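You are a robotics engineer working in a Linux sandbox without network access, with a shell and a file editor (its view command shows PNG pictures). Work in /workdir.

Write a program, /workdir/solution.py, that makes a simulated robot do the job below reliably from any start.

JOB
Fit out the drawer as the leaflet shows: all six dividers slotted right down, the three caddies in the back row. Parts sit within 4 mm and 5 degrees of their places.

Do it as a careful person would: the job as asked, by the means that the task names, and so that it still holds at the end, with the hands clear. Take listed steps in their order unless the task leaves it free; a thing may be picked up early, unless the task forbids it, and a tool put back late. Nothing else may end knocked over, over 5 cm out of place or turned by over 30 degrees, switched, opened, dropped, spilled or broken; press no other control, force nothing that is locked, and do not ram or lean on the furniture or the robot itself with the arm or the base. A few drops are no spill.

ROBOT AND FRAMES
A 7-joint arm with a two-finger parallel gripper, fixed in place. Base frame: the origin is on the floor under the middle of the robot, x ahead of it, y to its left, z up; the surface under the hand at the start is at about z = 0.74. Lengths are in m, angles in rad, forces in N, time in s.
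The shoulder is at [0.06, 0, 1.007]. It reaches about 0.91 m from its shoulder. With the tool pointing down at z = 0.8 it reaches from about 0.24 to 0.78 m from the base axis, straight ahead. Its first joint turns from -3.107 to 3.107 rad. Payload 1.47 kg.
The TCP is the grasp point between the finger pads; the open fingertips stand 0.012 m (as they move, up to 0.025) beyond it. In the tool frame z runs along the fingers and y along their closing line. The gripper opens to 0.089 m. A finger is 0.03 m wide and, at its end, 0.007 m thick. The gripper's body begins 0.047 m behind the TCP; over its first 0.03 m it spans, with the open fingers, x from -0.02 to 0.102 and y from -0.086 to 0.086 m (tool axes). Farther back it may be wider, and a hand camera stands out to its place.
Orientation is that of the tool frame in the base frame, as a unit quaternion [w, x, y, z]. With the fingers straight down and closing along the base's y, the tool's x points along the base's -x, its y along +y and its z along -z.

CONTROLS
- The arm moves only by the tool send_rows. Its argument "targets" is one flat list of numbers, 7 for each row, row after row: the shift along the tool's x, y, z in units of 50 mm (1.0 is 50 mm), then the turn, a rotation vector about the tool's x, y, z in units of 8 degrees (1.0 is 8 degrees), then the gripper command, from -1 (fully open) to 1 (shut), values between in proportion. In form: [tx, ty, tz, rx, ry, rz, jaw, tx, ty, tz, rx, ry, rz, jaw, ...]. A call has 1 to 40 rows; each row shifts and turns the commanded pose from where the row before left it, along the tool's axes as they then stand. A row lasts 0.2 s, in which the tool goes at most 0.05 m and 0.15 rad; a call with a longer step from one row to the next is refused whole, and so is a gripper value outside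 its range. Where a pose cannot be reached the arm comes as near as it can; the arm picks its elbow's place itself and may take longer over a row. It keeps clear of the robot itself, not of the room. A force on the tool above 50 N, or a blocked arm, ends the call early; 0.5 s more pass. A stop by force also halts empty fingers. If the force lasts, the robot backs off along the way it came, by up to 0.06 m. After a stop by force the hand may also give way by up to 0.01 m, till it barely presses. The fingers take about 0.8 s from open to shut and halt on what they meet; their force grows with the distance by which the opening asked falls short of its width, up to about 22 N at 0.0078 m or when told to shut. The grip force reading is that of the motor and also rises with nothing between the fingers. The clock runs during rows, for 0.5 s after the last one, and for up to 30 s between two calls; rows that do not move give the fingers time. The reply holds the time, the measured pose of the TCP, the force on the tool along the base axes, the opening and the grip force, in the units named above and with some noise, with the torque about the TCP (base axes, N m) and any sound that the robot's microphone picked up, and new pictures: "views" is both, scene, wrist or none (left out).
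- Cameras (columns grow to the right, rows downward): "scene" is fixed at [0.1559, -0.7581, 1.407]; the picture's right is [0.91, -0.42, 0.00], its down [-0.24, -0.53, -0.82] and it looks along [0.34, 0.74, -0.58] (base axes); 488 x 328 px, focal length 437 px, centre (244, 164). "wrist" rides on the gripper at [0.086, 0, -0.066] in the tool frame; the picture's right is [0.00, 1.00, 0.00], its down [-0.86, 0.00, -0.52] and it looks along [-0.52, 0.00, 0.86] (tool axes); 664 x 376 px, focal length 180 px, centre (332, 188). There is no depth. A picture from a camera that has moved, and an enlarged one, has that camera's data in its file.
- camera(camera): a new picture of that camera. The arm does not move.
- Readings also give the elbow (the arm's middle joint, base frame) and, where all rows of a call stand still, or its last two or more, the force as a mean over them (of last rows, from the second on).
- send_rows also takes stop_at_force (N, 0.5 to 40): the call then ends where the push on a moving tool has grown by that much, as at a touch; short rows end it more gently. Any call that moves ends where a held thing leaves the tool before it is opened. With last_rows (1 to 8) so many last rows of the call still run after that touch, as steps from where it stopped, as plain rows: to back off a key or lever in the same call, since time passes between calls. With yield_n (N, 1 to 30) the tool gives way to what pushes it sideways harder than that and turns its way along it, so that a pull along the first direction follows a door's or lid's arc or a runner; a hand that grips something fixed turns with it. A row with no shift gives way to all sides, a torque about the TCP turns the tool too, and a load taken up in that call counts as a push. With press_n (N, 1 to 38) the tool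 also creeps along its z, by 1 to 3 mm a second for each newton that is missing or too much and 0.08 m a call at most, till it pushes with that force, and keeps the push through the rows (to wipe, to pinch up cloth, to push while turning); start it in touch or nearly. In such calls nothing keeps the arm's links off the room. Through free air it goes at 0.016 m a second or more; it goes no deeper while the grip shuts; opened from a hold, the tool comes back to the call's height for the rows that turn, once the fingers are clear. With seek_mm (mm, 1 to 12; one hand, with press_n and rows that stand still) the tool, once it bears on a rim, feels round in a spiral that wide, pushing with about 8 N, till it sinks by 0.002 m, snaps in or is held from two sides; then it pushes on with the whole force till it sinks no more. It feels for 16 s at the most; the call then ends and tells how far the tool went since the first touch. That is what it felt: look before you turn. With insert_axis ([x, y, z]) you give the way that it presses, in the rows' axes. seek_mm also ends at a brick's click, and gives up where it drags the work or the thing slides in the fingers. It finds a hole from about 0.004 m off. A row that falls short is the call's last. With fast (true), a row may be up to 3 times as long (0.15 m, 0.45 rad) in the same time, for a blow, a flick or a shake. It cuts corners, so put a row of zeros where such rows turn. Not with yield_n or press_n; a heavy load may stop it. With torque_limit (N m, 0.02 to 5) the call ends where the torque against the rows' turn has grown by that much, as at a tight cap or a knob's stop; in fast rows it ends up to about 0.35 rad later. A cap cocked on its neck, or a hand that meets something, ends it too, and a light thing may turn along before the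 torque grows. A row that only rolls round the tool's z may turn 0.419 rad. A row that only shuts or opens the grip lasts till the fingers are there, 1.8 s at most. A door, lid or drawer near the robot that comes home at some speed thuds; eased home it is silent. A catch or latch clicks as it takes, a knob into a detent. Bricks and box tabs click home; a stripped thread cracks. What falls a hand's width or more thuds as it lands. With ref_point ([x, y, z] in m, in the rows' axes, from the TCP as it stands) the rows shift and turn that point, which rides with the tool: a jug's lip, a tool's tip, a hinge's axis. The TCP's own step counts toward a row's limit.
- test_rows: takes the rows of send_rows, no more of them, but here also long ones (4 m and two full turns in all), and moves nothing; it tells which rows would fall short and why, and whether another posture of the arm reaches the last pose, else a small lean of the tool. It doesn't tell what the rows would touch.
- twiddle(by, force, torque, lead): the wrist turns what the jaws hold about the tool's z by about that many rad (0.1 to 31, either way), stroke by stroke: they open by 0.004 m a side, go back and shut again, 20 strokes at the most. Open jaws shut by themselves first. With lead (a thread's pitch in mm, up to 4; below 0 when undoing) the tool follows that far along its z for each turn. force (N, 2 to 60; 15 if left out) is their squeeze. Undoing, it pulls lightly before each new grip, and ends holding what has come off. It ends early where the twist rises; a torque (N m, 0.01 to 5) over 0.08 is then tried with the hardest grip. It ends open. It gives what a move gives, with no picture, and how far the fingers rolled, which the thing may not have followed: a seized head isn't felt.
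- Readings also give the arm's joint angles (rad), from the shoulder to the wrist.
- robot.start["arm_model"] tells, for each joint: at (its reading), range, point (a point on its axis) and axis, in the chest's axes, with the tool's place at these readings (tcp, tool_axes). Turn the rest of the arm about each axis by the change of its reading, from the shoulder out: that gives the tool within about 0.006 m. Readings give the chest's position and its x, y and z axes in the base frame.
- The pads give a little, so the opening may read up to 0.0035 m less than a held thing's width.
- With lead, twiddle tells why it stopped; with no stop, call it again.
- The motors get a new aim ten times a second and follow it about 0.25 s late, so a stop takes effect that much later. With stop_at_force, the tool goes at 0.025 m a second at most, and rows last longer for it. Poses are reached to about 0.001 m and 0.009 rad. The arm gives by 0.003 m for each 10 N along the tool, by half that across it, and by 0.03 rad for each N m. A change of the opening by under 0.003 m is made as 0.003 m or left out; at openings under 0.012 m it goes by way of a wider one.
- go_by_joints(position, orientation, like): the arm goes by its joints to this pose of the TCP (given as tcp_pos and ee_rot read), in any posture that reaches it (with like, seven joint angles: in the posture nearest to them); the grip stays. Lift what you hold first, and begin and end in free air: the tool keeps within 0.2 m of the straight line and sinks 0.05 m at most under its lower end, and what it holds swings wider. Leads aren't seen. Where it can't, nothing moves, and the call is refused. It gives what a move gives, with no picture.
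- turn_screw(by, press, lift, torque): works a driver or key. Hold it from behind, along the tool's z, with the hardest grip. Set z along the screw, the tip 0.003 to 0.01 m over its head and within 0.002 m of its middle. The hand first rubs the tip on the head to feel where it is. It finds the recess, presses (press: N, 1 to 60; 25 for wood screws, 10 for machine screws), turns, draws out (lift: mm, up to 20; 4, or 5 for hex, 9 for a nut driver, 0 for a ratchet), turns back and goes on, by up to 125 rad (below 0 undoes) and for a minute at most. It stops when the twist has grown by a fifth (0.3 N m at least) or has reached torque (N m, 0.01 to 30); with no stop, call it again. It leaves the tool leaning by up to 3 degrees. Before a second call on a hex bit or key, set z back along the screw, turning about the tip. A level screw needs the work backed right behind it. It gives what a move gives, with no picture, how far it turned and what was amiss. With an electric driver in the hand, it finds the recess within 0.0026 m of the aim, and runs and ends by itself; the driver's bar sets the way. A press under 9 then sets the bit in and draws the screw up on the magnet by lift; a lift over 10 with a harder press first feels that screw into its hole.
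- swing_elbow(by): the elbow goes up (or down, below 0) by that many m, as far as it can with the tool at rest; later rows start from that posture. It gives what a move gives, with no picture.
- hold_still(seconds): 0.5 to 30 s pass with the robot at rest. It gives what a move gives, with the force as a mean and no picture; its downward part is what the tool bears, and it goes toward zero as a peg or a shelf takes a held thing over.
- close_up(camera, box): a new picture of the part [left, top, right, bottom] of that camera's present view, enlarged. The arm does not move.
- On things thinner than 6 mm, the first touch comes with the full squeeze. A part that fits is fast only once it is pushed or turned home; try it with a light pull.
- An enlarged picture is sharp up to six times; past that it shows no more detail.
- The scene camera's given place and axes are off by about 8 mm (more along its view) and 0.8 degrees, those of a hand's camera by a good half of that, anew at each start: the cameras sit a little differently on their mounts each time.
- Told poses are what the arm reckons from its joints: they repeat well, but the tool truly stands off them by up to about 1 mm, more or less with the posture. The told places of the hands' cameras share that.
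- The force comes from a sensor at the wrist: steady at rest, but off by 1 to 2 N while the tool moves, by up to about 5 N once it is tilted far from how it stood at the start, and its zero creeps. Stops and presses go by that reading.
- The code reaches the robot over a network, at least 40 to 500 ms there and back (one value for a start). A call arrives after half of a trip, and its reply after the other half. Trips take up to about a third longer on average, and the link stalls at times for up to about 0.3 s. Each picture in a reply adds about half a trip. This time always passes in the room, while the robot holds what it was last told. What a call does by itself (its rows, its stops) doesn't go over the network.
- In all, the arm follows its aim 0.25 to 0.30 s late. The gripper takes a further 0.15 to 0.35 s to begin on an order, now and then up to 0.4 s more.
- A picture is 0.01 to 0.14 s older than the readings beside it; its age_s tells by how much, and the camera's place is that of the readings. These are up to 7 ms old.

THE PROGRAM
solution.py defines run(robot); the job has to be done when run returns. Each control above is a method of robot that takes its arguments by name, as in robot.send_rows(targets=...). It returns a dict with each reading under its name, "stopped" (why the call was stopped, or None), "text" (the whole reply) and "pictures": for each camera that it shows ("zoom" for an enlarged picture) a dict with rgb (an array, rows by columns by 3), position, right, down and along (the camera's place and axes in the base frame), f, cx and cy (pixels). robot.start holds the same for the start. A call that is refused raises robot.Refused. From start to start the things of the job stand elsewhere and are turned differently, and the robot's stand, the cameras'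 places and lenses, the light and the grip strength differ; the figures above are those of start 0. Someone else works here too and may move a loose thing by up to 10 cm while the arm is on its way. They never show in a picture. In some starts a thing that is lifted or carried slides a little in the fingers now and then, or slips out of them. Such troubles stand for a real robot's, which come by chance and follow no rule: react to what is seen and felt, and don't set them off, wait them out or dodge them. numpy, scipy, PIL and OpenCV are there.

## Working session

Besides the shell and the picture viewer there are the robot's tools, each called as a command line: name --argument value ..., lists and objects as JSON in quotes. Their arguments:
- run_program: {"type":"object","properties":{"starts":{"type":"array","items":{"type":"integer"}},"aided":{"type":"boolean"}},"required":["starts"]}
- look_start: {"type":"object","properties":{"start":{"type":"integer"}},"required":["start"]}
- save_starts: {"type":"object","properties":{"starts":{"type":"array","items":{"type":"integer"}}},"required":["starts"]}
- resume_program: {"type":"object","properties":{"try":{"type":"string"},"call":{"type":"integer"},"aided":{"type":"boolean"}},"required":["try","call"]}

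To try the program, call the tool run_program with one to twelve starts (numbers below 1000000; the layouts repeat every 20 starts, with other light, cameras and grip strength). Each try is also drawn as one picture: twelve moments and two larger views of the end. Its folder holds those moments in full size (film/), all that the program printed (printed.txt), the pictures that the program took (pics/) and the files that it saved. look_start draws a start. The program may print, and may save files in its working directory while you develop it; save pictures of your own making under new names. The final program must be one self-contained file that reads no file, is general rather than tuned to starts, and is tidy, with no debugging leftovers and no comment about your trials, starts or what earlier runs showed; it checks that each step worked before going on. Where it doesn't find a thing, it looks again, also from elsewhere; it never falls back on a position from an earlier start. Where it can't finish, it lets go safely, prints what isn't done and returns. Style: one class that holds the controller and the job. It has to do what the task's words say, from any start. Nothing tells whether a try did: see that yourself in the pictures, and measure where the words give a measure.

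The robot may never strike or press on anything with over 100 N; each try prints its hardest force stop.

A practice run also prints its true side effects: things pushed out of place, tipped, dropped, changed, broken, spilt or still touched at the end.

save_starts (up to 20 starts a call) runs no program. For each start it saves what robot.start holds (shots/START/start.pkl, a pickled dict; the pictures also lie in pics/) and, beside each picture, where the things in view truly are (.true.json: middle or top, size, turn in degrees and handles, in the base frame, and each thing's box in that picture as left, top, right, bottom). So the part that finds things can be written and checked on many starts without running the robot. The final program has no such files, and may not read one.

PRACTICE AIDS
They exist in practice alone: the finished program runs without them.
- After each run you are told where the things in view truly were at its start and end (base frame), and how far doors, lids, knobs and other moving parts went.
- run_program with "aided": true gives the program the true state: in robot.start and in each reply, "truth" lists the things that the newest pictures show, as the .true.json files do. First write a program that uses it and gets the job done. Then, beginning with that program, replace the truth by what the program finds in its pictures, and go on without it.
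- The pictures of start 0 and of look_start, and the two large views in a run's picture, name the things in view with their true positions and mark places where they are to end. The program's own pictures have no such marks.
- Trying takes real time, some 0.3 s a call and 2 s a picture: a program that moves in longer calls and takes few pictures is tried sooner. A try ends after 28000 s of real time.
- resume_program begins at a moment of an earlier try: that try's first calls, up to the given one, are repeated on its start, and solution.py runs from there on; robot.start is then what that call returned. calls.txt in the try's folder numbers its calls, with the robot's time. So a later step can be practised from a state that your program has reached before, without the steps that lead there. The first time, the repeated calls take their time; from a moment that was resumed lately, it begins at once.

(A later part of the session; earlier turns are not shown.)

run_program --starts '[44,45,46,47,48,49,50,51,52,53,54,55]'

```text
start 44: the program ran to its end; ended at 682 s after 372 calls; force stops 0; side effects: none; picture: runs/052_start44/film.png
truly, at the start (base frame, m): long divider middle [0.196, 0.582, 0.777], turned 45.0 degrees; long divider middle [0.224, 0.553, 0.777], turned 45.0 degrees; full-width divider middle [0.253, 0.525, 0.777], turned 45.0 degrees; middle divider middle [0.519, 0.259, 0.777], turned 45.0 degrees; short divider middle [0.491, 0.181, 0.777], turned 45.0 degrees; short divider middle [0.597, 0.287, 0.777], turned 45.0 degrees; oak caddy middle [0.504, 0.11, 0.788], turned 45.0 degrees; oak caddy middle [0.586, 0.192, 0.788], turned 45.0 degrees; oak caddy middle [0.668, 0.274, 0.788], turned 45.0 degrees; grooved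 drawer middle [0.38, 0.388, 0.788], turned -45.0 degrees; parts board middle [0.396, 0.382, 0.751], turned -45.0 degrees; orange t-shirt middle [0.718, 0.089, 0.759], its own corners (two of the hem, then the upper outer ends) [[0.736, 0.172, 0.742], [0.757, 0.178, 0.742], [0.78, 0.08, 0.741], [0.797, 0.1, 0.742]], the middle of its top edge [0.658, 0.014, 0.761], 23% lying open
truly, at the end (base frame, m): long divider middle [0.426, 0.369, 0.783], turned 45.0 degrees; long divider middle [0.36, 0.435, 0.783], turned 45.0 degrees; full-width divider middle [0.434, 0.443, 0.783], turned 135.0 degrees; middle divider middle [0.361, 0.434, 0.783], turned -45.0 degrees; short divider middle [0.287, 0.427, 0.783], turned -45.0 degrees; short divider middle [0.418, 0.296, 0.783], turned 135.0 degrees; oak caddy middle [0.523, 0.399, 0.794], turned 135.0 degrees; oak caddy middle [0.457, 0.466, 0.794], turned -45.0 degrees; oak caddy middle [0.39, 0.533, 0.794], turned 135.0 degrees; grooved drawer middle [0.38, 0.389, 0.788], turned -45.0 degrees; parts board middle [0.396, 0.382, 0.751], turned -45.0 degrees; drawer leaflet middle [0.706, 0.579, 0.873], turned -33.0 degrees; orange t-shirt middle [0.718, 0.089, 0.759], its own corners (two of the hem, then the upper outer ends) [[0.736, 0.172, 0.742], [0.757, 0.178, 0.742], [0.78, 0.08, 0.741], [0.797, 0.1, 0.742]], the middle of its top edge [0.658, 0.014, 0.761], 23% lying open
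Trying the caddy again: stopped in row 10: the held thing left the tool; the commanded pose is now the measured one.
Trying the caddy again: the caddy slid in the fingers.
All six dividers and three caddies are in their places.

start 45: the program ran to its end; ended at 524 s after 335 calls; force stops 0; side effects: none; picture: runs/052_start45/film.png
truly, at the start (base frame, m): long divider middle [0.4, 0.272, 0.777], turned 0.0 degrees; long divider middle [0.4, 0.232, 0.777], turned 0.0 degrees; full-width divider middle [0.4, 0.193, 0.777], turned 0.0 degrees; middle divider middle [0.4, -0.184, 0.777], turned 0.0 degrees; short divider middle [0.325, -0.219, 0.777], turned 0.0 degrees; short divider middle [0.475, -0.22, 0.777], turned 0.0 degrees; oak caddy middle [0.284, -0.278, 0.788], turned 0.0 degrees; oak caddy middle [0.4, -0.279, 0.788], turned 0.0 degrees; oak caddy middle [0.516, -0.279, 0.788], turned 0.0 degrees; grooved drawer middle [0.394, 0.005, 0.788], turned -90.0 degrees; parts board middle [0.4, -0.01, 0.751], turned -90.0 degrees; drawer leaflet middle [0.735, -0.089, 0.873], turned -87.0 degrees; orange t-shirt middle [0.42, -0.445, 0.759], its own corners (two of the hem, then the upper outer ends) [[0.492, -0.399, 0.742], [0.511, -0.41, 0.742], [0.458, -0.495, 0.741], [0.484, -0.493, 0.742]], the middle of its top edge [0.325, -0.456, 0.761], 23% lying open
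truly, at the end (base frame, m): long divider middle [0.413, -0.041, 0.783], turned 0.0 degrees; long divider middle [0.413, 0.052, 0.783], turned 0.0 degrees; full-width divider middle [0.471, 0.006, 0.783], turned 90.0 degrees; middle divider middle [0.413, 0.051, 0.783], turned -90.0 degrees; short divider middle [0.355, 0.098, 0.783], turned -90.0 degrees; short divider middle [0.355, -0.087, 0.783], turned 90.0 degrees; oak caddy middle [0.503, -0.088, 0.794], turned 90.0 degrees; oak caddy middle [0.503, 0.006, 0.794], turned 90.0 degrees; oak caddy middle [0.503, 0.099, 0.794], turned 90.0 degrees; grooved drawer middle [0.394, 0.006, 0.788], turned -90.0 degrees; parts board middle [0.4, -0.01, 0.751], turned -90.0 degrees; drawer leaflet middle [0.735, -0.089, 0.873], turned -87.0 degrees; orange t-shirt middle [0.42, -0.445, 0.759], its own corners (two of the hem, then the upper outer ends) [[0.492, -0.399, 0.742], [0.511, -0.41, 0.742], [0.458, -0.495, 0.741], [0.484, -0.493, 0.742]], the middle of its top edge [0.325, -0.456, 0.761], 23% lying open
Trying the caddy again: the caddy slid in the fingers.
All six dividers and three caddies are in their places.

start 46: the program ran to its end; ended at 569 s after 342 calls; force stops 0; side effects: none; picture: runs/052_start46/film.png
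truly, at the start (base frame, m): long divider middle [0.4, 0.272, 0.777], turned 0.0 degrees; long divider middle [0.4, 0.232, 0.777], turned 0.0 degrees; full-width divider middle [0.4, 0.192, 0.777], turned 0.0 degrees; middle divider middle [0.4, -0.185, 0.777], turned 0.0 degrees; short divider middle [0.325, -0.22, 0.777], turned 0.0 degrees; short divider middle [0.475, -0.22, 0.777], turned 0.0 degrees; oak caddy middle [0.284, -0.279, 0.788], turned 0.0 degrees; oak caddy middle [0.4, -0.279, 0.788], turned 0.0 degrees; oak caddy middle [0.516, -0.279, 0.788], turned 0.0 degrees; grooved drawer middle [0.394, 0.005, 0.788], turned -90.0 degrees; parts board middle [0.4, -0.01, 0.751], turned -90.0 degrees
truly, at the end (base frame, m): long divider middle [0.412, -0.042, 0.783], turned 0.0 degrees; long divider middle [0.413, 0.052, 0.783], turned 0.0 degrees; full-width divider middle [0.471, 0.005, 0.783], turned 90.0 degrees; middle divider middle [0.413, 0.051, 0.783], turned -90.0 degrees; short divider middle [0.355, 0.098, 0.783], turned -90.0 degrees; short divider middle [0.354, -0.088, 0.783], turned 90.0 degrees; oak caddy middle [0.503, -0.088, 0.794], turned 90.0 degrees; oak caddy middle [0.503, 0.005, 0.794], turned 90.0 degrees; oak caddy middle [0.503, 0.099, 0.794], turned 90.0 degrees; grooved drawer middle [0.394, 0.005, 0.788], turned -90.0 degrees; parts board middle [0.4, -0.01, 0.751], turned -90.0 degrees; drawer leaflet middle [0.817, -0.03, 0.873], turned -94.0 degrees; orange t-shirt middle [0.42, -0.445, 0.759], its own corners (two of the hem, then the upper outer ends) [[0.492, -0.399, 0.742], [0.511, -0.41, 0.742], [0.458, -0.495, 0.741], [0.484, -0.493, 0.742]], the middle of its top edge [0.325, -0.456, 0.761], 23% lying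 open
Trying the long divider again: the long divider slid in the fingers.
Trying the middle divider again: the middle divider slid in the fingers.
All six dividers and three caddies are in their places.

start 47: the program ran to its end; ended at 569 s after 356 calls; force stops 0; side effects: none; picture: runs/052_start47/film.png
truly, at the start (base frame, m): long divider middle [0.337, 0.511, 0.777], turned 45.0 degrees; long divider middle [0.366, 0.483, 0.777], turned 45.0 degrees; full-width divider middle [0.394, 0.454, 0.777], turned 45.0 degrees; middle divider middle [0.661, 0.188, 0.777], turned 45.0 degrees; short divider middle [0.632, 0.11, 0.777], turned 45.0 degrees; short divider middle [0.738, 0.216, 0.777], turned 45.0 degrees; oak caddy middle [0.645, 0.04, 0.788], turned 45.0 degrees; oak caddy middle [0.727, 0.122, 0.788], turned 45.0 degrees; oak caddy middle [0.809, 0.204, 0.788], turned 45.0 degrees; orange t-shirt middle [0.242, 0.635, 0.757], its own corners (two of the hem, then the upper outer ends) [[0.183, 0.518, 0.742], [0.133, 0.511, 0.742], [0.16, 0.656, 0.741], [0.139, 0.637, 0.741]], the middle of its top edge [0.336, 0.7, 0.742], 25% lying open; grooved drawer middle [0.522, 0.318, 0.788], turned -45.0 degrees
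truly, at the end (base frame, m): long divider middle [0.568, 0.298, 0.783], turned 45.0 degrees; long divider middle [0.501, 0.364, 0.783], turned 45.0 degrees; full-width divider middle [0.576, 0.372, 0.783], turned -45.0 degrees; middle divider middle [0.502, 0.363, 0.783], turned -45.0 degrees; short divider middle [0.428, 0.355, 0.783], turned -45.0 degrees; short divider middle [0.559, 0.224, 0.783], turned 135.0 degrees; oak caddy middle [0.665, 0.328, 0.794], turned 135.0 degrees; oak caddy middle [0.598, 0.394, 0.794], turned 135.0 degrees; oak caddy middle [0.531, 0.462, 0.794], turned 135.0 degrees; grooved drawer middle [0.522, 0.318, 0.788], turned -45.0 degrees; parts board middle [0.537, 0.311, 0.751], turned -45.0 degrees; drawer leaflet middle [0.846, 0.59, 0.873], turned -42.0 degrees; orange t-shirt middle [0.86, 0.018, 0.759], its own corners (two of the hem, then the upper outer ends) [[0.878, 0.1, 0.742], [0.899, 0.107, 0.742], [0.921, 0.009, 0.741], [0.938, 0.029, 0.742]], the middle of its top edge [0.8, -0.057, 0.761], 23% lying open
Trying the full-width divider again: the full-width divider slid in the fingers.
Trying the caddy again: stopped in row 3: the held thing left the tool; the commanded pose is now the measured one.
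All six dividers and three caddies are in their places.

start 48: the program ran to its end; ended at 641 s after 348 calls; force stops 0; side effects: none; picture: runs/052_start48/film.png
truly, at the start (base frame, m): long divider middle [0.161, 0.546, 0.777], turned 45.0 degrees; long divider middle [0.189, 0.518, 0.777], turned 45.0 degrees; full-width divider middle [0.217, 0.49, 0.777], turned 45.0 degrees; middle divider middle [0.484, 0.223, 0.777], turned 45.0 degrees; short divider middle [0.456, 0.145, 0.777], turned 45.0 degrees; short divider middle [0.562, 0.252, 0.777], turned 45.0 degrees; oak caddy middle [0.468, 0.075, 0.788], turned 45.0 degrees; oak caddy middle [0.55, 0.157, 0.788], turned 45.0 degrees; oak caddy middle [0.632, 0.239, 0.788], turned 45.0 degrees
truly, at the end (base frame, m): long divider middle [0.391, 0.333, 0.783], turned 45.0 degrees; long divider middle [0.324, 0.399, 0.783], turned 45.0 degrees; full-width divider middle [0.399, 0.407, 0.783], turned 135.0 degrees; middle divider middle [0.325, 0.398, 0.783], turned -45.0 degrees; short divider middle [0.251, 0.39, 0.783], turned -45.0 degrees; short divider middle [0.382, 0.259, 0.783], turned 135.0 degrees; oak caddy middle [0.489, 0.363, 0.794], turned 135.0 degrees; oak caddy middle [0.422, 0.429, 0.794], turned 135.0 degrees; oak caddy middle [0.354, 0.496, 0.794], turned 135.0 degrees; grooved drawer middle [0.345, 0.353, 0.788], turned -45.0 degrees; parts board middle [0.36, 0.347, 0.751], turned -45.0 degrees; drawer leaflet middle [0.684, 0.505, 0.873], turned -47.0 degrees; orange t-shirt middle [0.683, 0.053, 0.759], its own corners (two of the hem, then the upper outer ends) [[0.701, 0.136, 0.742], [0.722, 0.142, 0.742], [0.744, 0.045, 0.741], [0.761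, 0.065, 0.742]], the middle of its top edge [0.623, -0.022, 0.761], 23% lying open
Trying the short divider again: stopped in row 12: the held thing left the tool; the commanded pose is now the measured one.
All six dividers and three caddies are in their places.

start 49: the program ran to its end; ended at 686 s after 424 calls; force stops 0; side effects: none; picture: runs/052_start49/film.png
truly, at the start (base frame, m): long divider middle [0.45, 0.222, 0.777], turned 0.0 degrees; long divider middle [0.45, 0.182, 0.777], turned 0.0 degrees; full-width divider middle [0.45, 0.142, 0.777], turned 0.0 degrees; middle divider middle [0.45, -0.235, 0.777], turned 0.0 degrees; short divider middle [0.375, -0.27, 0.777], turned 0.0 degrees; short divider middle [0.525, -0.27, 0.777], turned 0.0 degrees; oak caddy middle [0.334, -0.329, 0.788], turned 0.0 degrees; oak caddy middle [0.45, -0.329, 0.788], turned 0.0 degrees; oak caddy middle [0.566, -0.329, 0.788], turned 0.0 degrees; grooved drawer middle [0.443, -0.045, 0.788], turned -90.0 degrees; parts board middle [0.45, -0.06, 0.751], turned -90.0 degrees
truly, at the end (base frame, m): long divider middle [0.462, -0.091, 0.783], turned 0.0 degrees; long divider middle [0.462, 0.002, 0.783], turned -180.0 degrees; full-width divider middle [0.52, -0.045, 0.783], turned -90.0 degrees; middle divider middle [0.462, 0.001, 0.783], turned -90.0 degrees; short divider middle [0.404, 0.048, 0.783], turned -90.0 degrees; short divider middle [0.404, -0.137, 0.783], turned 90.0 degrees; oak caddy middle [0.552, -0.138, 0.794], turned 90.0 degrees; oak caddy middle [0.553, -0.044, 0.794], turned 90.0 degrees; oak caddy middle [0.552, 0.049, 0.794], turned 90.0 degrees; grooved drawer middle [0.444, -0.044, 0.788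], turned -90.0 degrees; parts board middle [0.45, -0.06, 0.751], turned -90.0 degrees; drawer leaflet middle [0.783, -0.154, 0.873], turned -81.0 degrees; orange t-shirt middle [0.47, -0.495, 0.759], its own corners (two of the hem, then the upper outer ends) [[0.542, -0.449, 0.742], [0.561, -0.46, 0.742], [0.508, -0.545, 0.741], [0.534, -0.543, 0.742]], the middle of its top edge [0.375, -0.506, 0.761], 23% lying open
Trying the long divider again: the long divider slid in the fingers.
Trying the long divider again: stopped in row 3: the held thing left the tool; the commanded pose is now the measured one.
Trying the full-width divider again: the full-width divider slid in the fingers.
Trying the caddy again: the caddy slid in the fingers.
All six dividers and three caddies are in their places.

start 50: the program ran to its end; ended at 541 s after 308 calls; force stops 0; side effects: none; picture: runs/052_start50/film.png
truly, at the start (base frame, m): long divider middle [0.232, 0.617, 0.777], turned 45.0 degrees; long divider middle [0.26, 0.589, 0.777], turned 45.0 degrees; full-width divider middle [0.288, 0.56, 0.777], turned 45.0 degrees; middle divider middle [0.555, 0.294, 0.777], turned 45.0 degrees; short divider middle [0.526, 0.216, 0.777], turned 45.0 degrees; short divider middle [0.633, 0.322, 0.777], turned 45.0 degrees; oak caddy middle [0.539, 0.145, 0.788], turned 45.0 degrees; oak caddy middle [0.621, 0.227, 0.788], turned 45.0 degrees; oak caddy middle [0.703, 0.309, 0.788], turned 45.0 degrees; grooved drawer middle [0.416, 0.424, 0.788], turned -45.0 degrees; parts board middle [0.431, 0.417, 0.751], turned -45.0 degrees
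truly, at the end (base frame, m): long divider middle [0.462, 0.403, 0.783], turned 45.0 degrees; long divider middle [0.396, 0.47, 0.783], turned 45.0 degrees; full-width divider middle [0.47, 0.477, 0.783], turned 135.0 degrees; middle divider middle [0.397, 0.469, 0.783], turned -45.0 degrees; short divider middle [0.322, 0.462, 0.783], turned -45.0 degrees; short divider middle [0.454, 0.33, 0.783], turned 135.0 degrees; oak caddy middle [0.559, 0.434, 0.794], turned 135.0 degrees; oak caddy middle [0.493, 0.5, 0.794], turned 135.0 degrees; oak caddy middle [0.427, 0.567, 0.794], turned 135.0 degrees; grooved drawer middle [0.416, 0.424, 0.788], turned -45.0 degrees; parts board middle [0.431, 0.417, 0.751], turned -45.0 degrees; drawer leaflet middle [0.685, 0.643, 0.873], turned -46.0 degrees; orange t-shirt middle [0.754, 0.124, 0.759], its own corners (two of the hem, then the upper outer ends) [[0.771, 0.207, 0.742], [0.793, 0.213, 0.742], [0.815, 0.115, 0.741], [0.832, 0.135, 0.742]], the middle of its top edge [0.693, 0.049, 0.761], 23% lying open
All six dividers and three caddies are in their places.

start 51: the program ran to its end; ended at 884 s after 468 calls; force stops 0; side effects: none; picture: runs/052_start51/film.png
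truly, at the start (base frame, m): long divider middle [0.196, 0.582, 0.777], turned 45.0 degrees; long divider middle [0.224, 0.553, 0.777], turned 45.0 degrees; full-width divider middle [0.253, 0.525, 0.777], turned 45.0 degrees; middle divider middle [0.519, 0.259, 0.777], turned 45.0 degrees; short divider middle [0.491, 0.181, 0.777], turned 45.0 degrees; short divider middle [0.597, 0.287, 0.777], turned 45.0 degrees; oak caddy middle [0.504, 0.11, 0.788], turned 45.0 degrees; oak caddy middle [0.586, 0.192, 0.788], turned 45.0 degrees; oak caddy middle [0.668, 0.274, 0.788], turned 45.0 degrees; grooved drawer middle [0.38, 0.388, 0.788], turned -45.0 degrees; parts board middle [0.396, 0.382, 0.751], turned -45.0 degrees; orange t-shirt middle [0.718, 0.089, 0.759], its own corners (two of the hem, then the upper outer ends) [[0.736, 0.172, 0.742], [0.757, 0.178, 0.742], [0.78, 0.08, 0.741], [0.797, 0.1, 0.742]], the middle of its top edge [0.658, 0.014, 0.761], 23% lying open
truly, at the end (base frame, m): long divider middle [0.427, 0.368, 0.783], turned 45.0 degrees; long divider middle [0.36, 0.435, 0.783], turned 45.0 degrees; full-width divider middle [0.434, 0.442, 0.783], turned 135.0 degrees; middle divider middle [0.361, 0.434, 0.783], turned -45.0 degrees; short divider middle [0.287, 0.426, 0.783], turned -45.0 degrees; short divider middle [0.418, 0.295, 0.783], turned 135.0 degrees; oak caddy middle [0.524, 0.399, 0.794], turned 135.0 degrees; oak caddy middle [0.457, 0.465, 0.794], turned 135.0 degrees; oak caddy middle [0.391, 0.532, 0.794], turned -45.0 degrees; grooved drawer middle [0.38, 0.388, 0.788], turned -45.0 degrees; parts board middle [0.396, 0.382, 0.751], turned -45.0 degrees; drawer leaflet middle [0.716, 0.565, 0.873], turned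 -41.0 degrees; orange t-shirt middle [0.718, 0.089, 0.759], its own corners (two of the hem, then the upper outer ends) [[0.736, 0.172, 0.742], [0.757, 0.178, 0.742], [0.78, 0.08, 0.741], [0.797, 0.1, 0.742]], the middle of its top edge [0.658, 0.014, 0.761], 23% lying open
Trying the long divider again: the long divider slid in the fingers.
Trying the full-width divider again: the full-width divider slid in the fingers.
Trying the short divider again: stopped in row 7: the held thing left the tool; the commanded pose is now the measured one.
Trying the caddy again: stopped in row 7: the held thing left the tool; the commanded pose is now the measured one.
All six dividers and three caddies are in their places.

start 52: the program ran to its end; ended at 613 s after 347 calls; force stops 0; side effects: none; picture: runs/052_start52/film.png
truly, at the start (base frame, m): long divider middle [0.231, 0.476, 0.777], turned 45.0 degrees; long divider middle [0.26, 0.447, 0.777], turned 45.0 degrees; full-width divider middle [0.288, 0.419, 0.777], turned 45.0 degrees; middle divider middle [0.555, 0.153, 0.777], turned 45.0 degrees; short divider middle [0.526, 0.075, 0.777], turned 45.0 degrees; short divider middle [0.632, 0.181, 0.777], turned 45.0 degrees; oak caddy middle [0.539, 0.004, 0.788], turned 45.0 degrees; oak caddy middle [0.621, 0.086, 0.788], turned 45.0 degrees; oak caddy middle [0.703, 0.168, 0.788], turned 45.0 degrees; grooved drawer middle [0.416, 0.282, 0.788], turned -45.0 degrees
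truly, at the end (base frame, m): long divider middle [0.462, 0.262, 0.783], turned 45.0 degrees; long divider middle [0.396, 0.329, 0.783], turned 45.0 degrees; full-width divider middle [0.47, 0.337, 0.783], turned -45.0 degrees; middle divider middle [0.397, 0.328, 0.783], turned -45.0 degrees; short divider middle [0.322, 0.32, 0.783], turned -45.0 degrees; short divider middle [0.454, 0.189, 0.783], turned 135.0 degrees; oak caddy middle [0.559, 0.293, 0.794], turned 135.0 degrees; oak caddy middle [0.493, 0.36, 0.794], turned 135.0 degrees; oak caddy middle [0.426, 0.426, 0.794], turned 135.0 degrees; grooved drawer middle [0.416, 0.283, 0.788], turned -45.0 degrees; parts board middle [0.431, 0.276, 0.751], turned -45.0 degrees; drawer leaflet middle [0.774, 0.494, 0.873], turned -35.0 degrees; orange t-shirt middle [0.754, -0.017, 0.759], its own corners (two of the hem, then the upper outer ends) [[0.771, 0.066, 0.742], [0.793, 0.072, 0.742], [0.815, -0.026, 0.741], [0.832, -0.006, 0.742]], the middle of its top edge [0.693, -0.092, 0.761], 23% lying open
Trying the long divider again: the long divider slid in the fingers.
Trying the short divider again: the short divider slid in the fingers.
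All six dividers and three caddies are in their places.

start 53: the program ran to its end; ended at 471 s after 308 calls; force stops 0; side effects: none; picture: runs/052_start53/film.png
truly, at the start (base frame, m): long divider middle [0.45, 0.222, 0.777], turned 0.0 degrees; long divider middle [0.45, 0.182, 0.777], turned 0.0 degrees; full-width divider middle [0.45, 0.142, 0.777], turned 0.0 degrees; middle divider middle [0.45, -0.235, 0.777], turned 0.0 degrees; short divider middle [0.375, -0.27, 0.777], turned 0.0 degrees; short divider middle [0.525, -0.27, 0.777], turned 0.0 degrees; oak caddy middle [0.334, -0.329, 0.788], turned 0.0 degrees; oak caddy middle [0.45, -0.329, 0.788], turned 0.0 degrees; oak caddy middle [0.566, -0.329, 0.788], turned 0.0 degrees; grooved drawer middle [0.443, -0.045, 0.788], turned -90.0 degrees; parts board middle [0.45, -0.06, 0.751], turned -90.0 degrees
truly, at the end (base frame, m): long divider middle [0.462, -0.091, 0.783], turned 0.0 degrees; long divider middle [0.462, 0.002, 0.783], turned 0.0 degrees; full-width divider middle [0.52, -0.045, 0.783], turned -90.0 degrees; middle divider middle [0.462, 0.001, 0.783], turned -90.0 degrees; short divider middle [0.404, 0.048, 0.783], turned -90.0 degrees; short divider middle [0.404, -0.137, 0.783], turned 90.0 degrees; oak caddy middle [0.552, -0.138, 0.794], turned 90.0 degrees; oak caddy middle [0.552, -0.045, 0.794], turned 90.0 degrees; oak caddy middle [0.552, 0.049, 0.794], turned 90.0 degrees; grooved drawer middle [0.444, -0.045, 0.788], turned -90.0 degrees; parts board middle [0.45, -0.06, 0.751], turned -90.0 degrees; drawer leaflet middle [0.799, -0.191, 0.873], turned -83.0 degrees; orange t-shirt middle [0.47, -0.495, 0.759], its own corners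 (two of the hem, then the upper outer ends) [[0.542, -0.449, 0.742], [0.561, -0.46, 0.742], [0.508, -0.545, 0.741], [0.534, -0.543, 0.742]], the middle of its top edge [0.375, -0.506, 0.761], 23% lying open
All six dividers and three caddies are in their places.

start 54: the program ran to its end; ended at 560 s after 326 calls; force stops 0; side effects: none; picture: runs/052_start54/film.png
truly, at the start (base frame, m): long divider middle [0.267, 0.44, 0.777], turned 45.0 degrees; long divider middle [0.295, 0.412, 0.777], turned 45.0 degrees; full-width divider middle [0.323, 0.384, 0.777], turned 45.0 degrees; middle divider middle [0.59, 0.117, 0.777], turned 45.0 degrees; short divider middle [0.562, 0.039, 0.777], turned 45.0 degrees; short divider middle [0.668, 0.146, 0.777], turned 45.0 degrees; oak caddy middle [0.575, -0.031, 0.788], turned 45.0 degrees; oak caddy middle [0.657, 0.051, 0.788], turned 45.0 degrees; oak caddy middle [0.739, 0.133, 0.788], turned 45.0 degrees
truly, at the end (base frame, m): long divider middle [0.498, 0.227, 0.783], turned 45.0 degrees; long divider middle [0.431, 0.293, 0.783], turned 45.0 degrees; full-width divider middle [0.506, 0.301, 0.783], turned -45.0 degrees; middle divider middle [0.432, 0.293, 0.783], turned -45.0 degrees; short divider middle [0.358, 0.285, 0.783], turned -45.0 degrees; short divider middle [0.489, 0.154, 0.783], turned 135.0 degrees; oak caddy middle [0.595, 0.257, 0.794], turned 135.0 degrees; oak caddy middle [0.528, 0.324, 0.794], turned 135.0 degrees; oak caddy middle [0.462, 0.39, 0.794], turned 135.0 degrees; grooved drawer middle [0.451, 0.247, 0.788], turned -45.0 degrees; parts board middle [0.467, 0.241, 0.751], turned -45.0 degrees; drawer leaflet middle [0.762, 0.508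, 0.873], turned -37.0 degrees; orange t-shirt middle [0.789, -0.053, 0.759], its own corners (two of the hem, then the upper outer ends) [[0.807, 0.03, 0.742], [0.828, 0.036, 0.742], [0.851, -0.061, 0.741], [0.868, -0.041, 0.742]], the middle of its top edge [0.729, -0.128, 0.761], 23% lying open
Trying the caddy again: stopped in row 3: the held thing left the tool; the commanded pose is now the measured one.
All six dividers and three caddies are in their places.

start 55: the program ran to its end; ended at 498 s after 308 calls; force stops 0; side effects: none; picture: runs/052_start55/film.png
truly, at the start (base frame, m): long divider middle [0.302, 0.476, 0.777], turned 45.0 degrees; long divider middle [0.33, 0.447, 0.777], turned 45.0 degrees; full-width divider middle [0.359, 0.419, 0.777], turned 45.0 degrees; middle divider middle [0.625, 0.153, 0.777], turned 45.0 degrees; short divider middle [0.597, 0.075, 0.777], turned 45.0 degrees; short divider middle [0.703, 0.181, 0.777], turned 45.0 degrees; oak caddy middle [0.61, 0.004, 0.788], turned 45.0 degrees; oak caddy middle [0.692, 0.086, 0.788], turned 45.0 degrees; oak caddy middle [0.774, 0.168, 0.788], turned 45.0 degrees
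truly, at the end (base frame, m): long divider middle [0.533, 0.262, 0.783], turned 45.0 degrees; long divider middle [0.466, 0.328, 0.783], turned 45.0 degrees; full-width divider middle [0.54, 0.336, 0.783], turned -45.0 degrees; middle divider middle [0.467, 0.327, 0.783], turned -45.0 degrees; short divider middle [0.393, 0.32, 0.783], turned -45.0 degrees; short divider middle [0.524, 0.189, 0.783], turned 135.0 degrees; oak caddy middle [0.63, 0.292, 0.794], turned 135.0 degrees; oak caddy middle [0.564, 0.358, 0.794], turned 135.0 degrees; oak caddy middle [0.497, 0.425, 0.794], turned 135.0 degrees; grooved drawer middle [0.486, 0.282, 0.788], turned -45.0 degrees; parts board middle [0.502, 0.276, 0.751], turned -45.0 degrees; drawer leaflet middle [0.79, 0.447, 0.873], turned -47.0 degrees; orange t-shirt middle [0.824, -0.017, 0.759], its own corners (two of the hem, then the upper outer ends) [[0.842, 0.066, 0.742], [0.863, 0.072, 0.742], [0.886, -0.026, 0.741], [0.903, -0.006, 0.742]], the middle of its top edge [0.764, -0.092, 0.761], 23% lying open
All six dividers and three caddies are in their places.
```

```bash
cd /workdir; cat dev/chk.py; python dev/chk.py <<'EOF'
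44 45|380 389|426 369 360 435 434 443 361 434 287 427 418 296 523 399 457 466 390 533
45 0|394 6|413 -41 413 52 471 6 413 51 355 98 355 -87 503 -88 503 6 503 99
46 0|394 5|412 -42 413 52 471 5 413 51 355 98 354 -88 503 -88 503 5 503 99
47 45|522 318|568 298 501 364 576 372 502 363 428 355 559 224 665 328 598 394 531 462
48 45|345 353|391 333 324 399 399 407 325 398 251 390 382 259 489 363 422 429 354 496
49 0|444 -44|462 -91 462 2 520 -45 462 1 404 48 404 -137 552 -138 553 -44 552 49
50 45|416 424|462 403 396 470 470 477 397 469 322 462 454 330 559 434 493 500 427 567
51 45|380 388|427 368 360 435 434 442 361 434 287 426 418 295 524 399 457 465 391 532
52 45|416 283|462 262 396 329 470 337 397 328 322 320 454 189 559 293 493 360 426 426
53 0|444 -45|462 -91 462 2 520 -45 462 1 404 48 404 -137 552 -138 552 -45 552 49
54 45|451 247|498 227 431 293 506 301 432 293 358 285 489 154 595 257 528 324 462 390
55 45|486 282|533 262 466 328 540 336 467 327 393 320 524 189 630 292 564 358 497 425
EOF
echo; echo drops: $(cat runs/052_*/printed.txt | grep -c "left the tool\|slipped out") in $(grep -l "left the tool\|slipped out" runs/052_*/printed.txt | wc -l) tries; echo slides: $(cat runs/052_*/printed.txt | grep -c "slid in") in $(grep -l "slid in" runs/052_*/printed.txt | wc -l) tries
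cmp solution.py dev/release2.py && cmp solution.py runs/052_start44/solution.py && echo "solution.py is the tried file"; grep -nE "open\(|trace|pickle|truth|dbg|imwrite" solution.py
```

```text
"""chk.py: rows 'start yaw | drawer x y | 9 x (x y)' in mm -> errors in the drawer's frame"""
import sys, numpy as np
P=np.array([(0,-47),(0,47),(58,0),(0,45.7),(-58,92.7),(-58,-92.7),(89.5,-94),(89.5,0),(89.5,94)])
for l in sys.stdin:
    v=[float(x) for x in l.replace('|',' ').split()]; a=np.radians(v[1]); R=np.array([[np.cos(a),np.sin(a)],[-np.sin(a),np.cos(a)]])
    E=(np.reshape(v[4:],(9,2))-v[2:4])@R.T-(18.5,0)-P
    print(int(v[0]),'worst %.1f mm'%np.linalg.norm(E,axis=1).max(),np.round(np.linalg.norm(E,axis=1),1))
44 worst 1.2 mm [0.4 0.4 0.1 0.5 0.6 0.6 0.2 0.9 1.2]
45 worst 1.4 mm [0.5 1.1 0.5 0.9 0.9 0.6 1.  1.  1.4]
46 worst 1.4 mm [0.5 0.5 0.5 0.6 0.6 0.6 1.4 1.  1. ]
47 worst 1.5 mm [0.4 0.9 0.1 0.9 0.8 0.8 0.2 0.5 1.5]
48 worst 1.2 mm [0.4 0.9 0.1 0.9 0.8 0.8 1.2 0.7 0.9]
49 worst 1.1 mm [0.5 1.1 1.1 0.9 0.9 0.6 0.  1.  1. ]
50 worst 1.1 mm [0.9 0.4 1.1 0.5 0.6 0.6 0.2 0.7 1.1]
51 worst 1.6 mm [0.7 0.7 0.1 0.6 0.6 0.6 1.6 0.9 1.6]
52 worst 0.9 mm [0.9 0.4 0.1 0.5 0.8 0.6 0.2 0.9 0.2]
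53 worst 1.1 mm [1.1 0.5 0.5 0.6 0.6 0.9 1.  0.  0. ]
54 worst 1.2 mm [0.7 0.4 0.9 0.6 0.6 0.6 1.2 0.9 1.1]
55 worst 1.7 mm [0.7 0.4 0.1 0.5 0.6 0.6 1.2 1.7 1.1]

drops: 7 in 6 tries
slides: 12 in 7 tries
solution.py is the tried file
```

View /workdir/runs/052_start51/film.png

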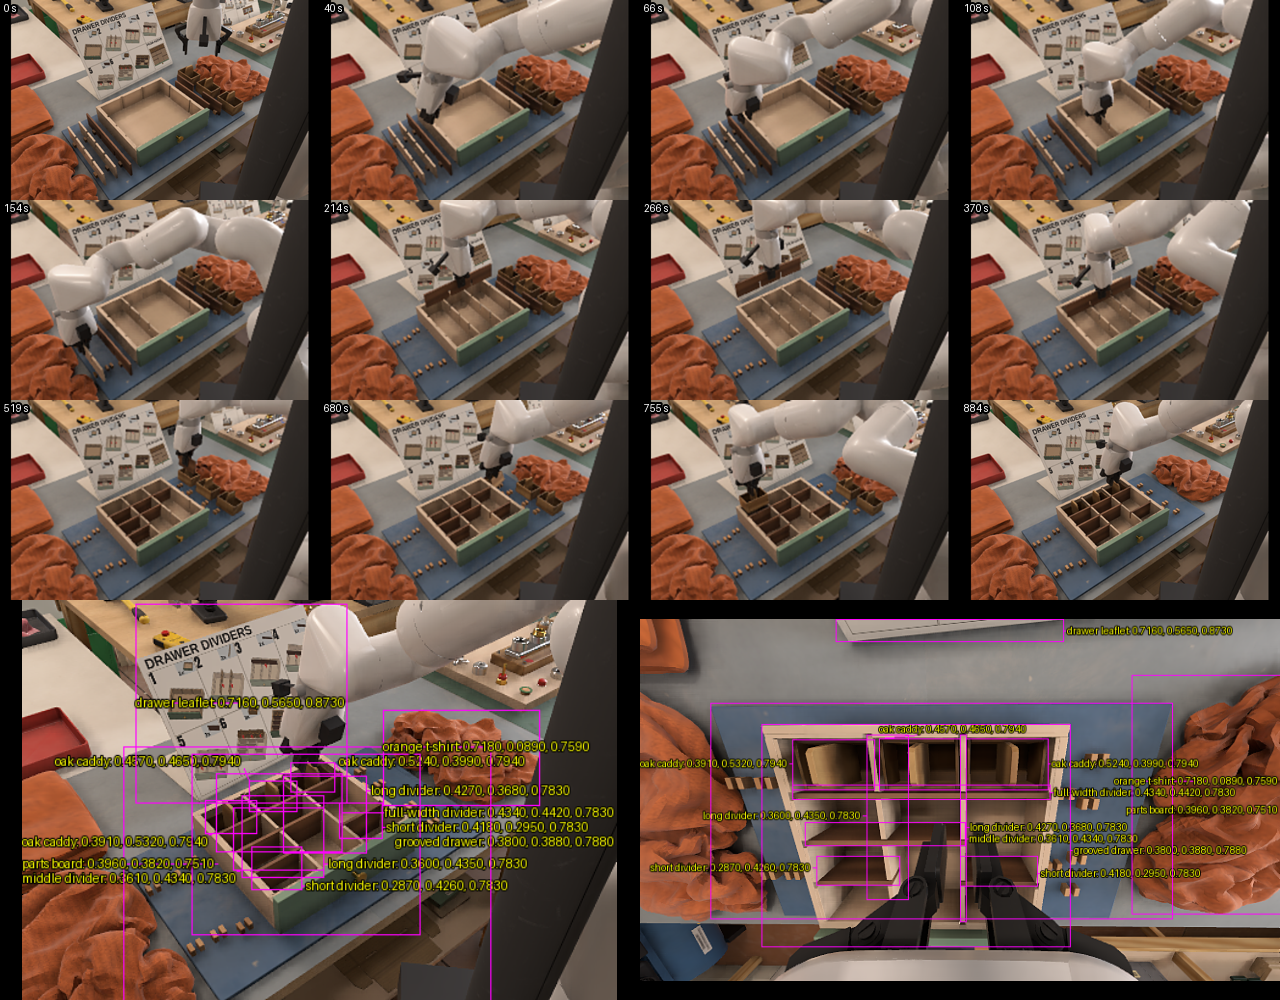

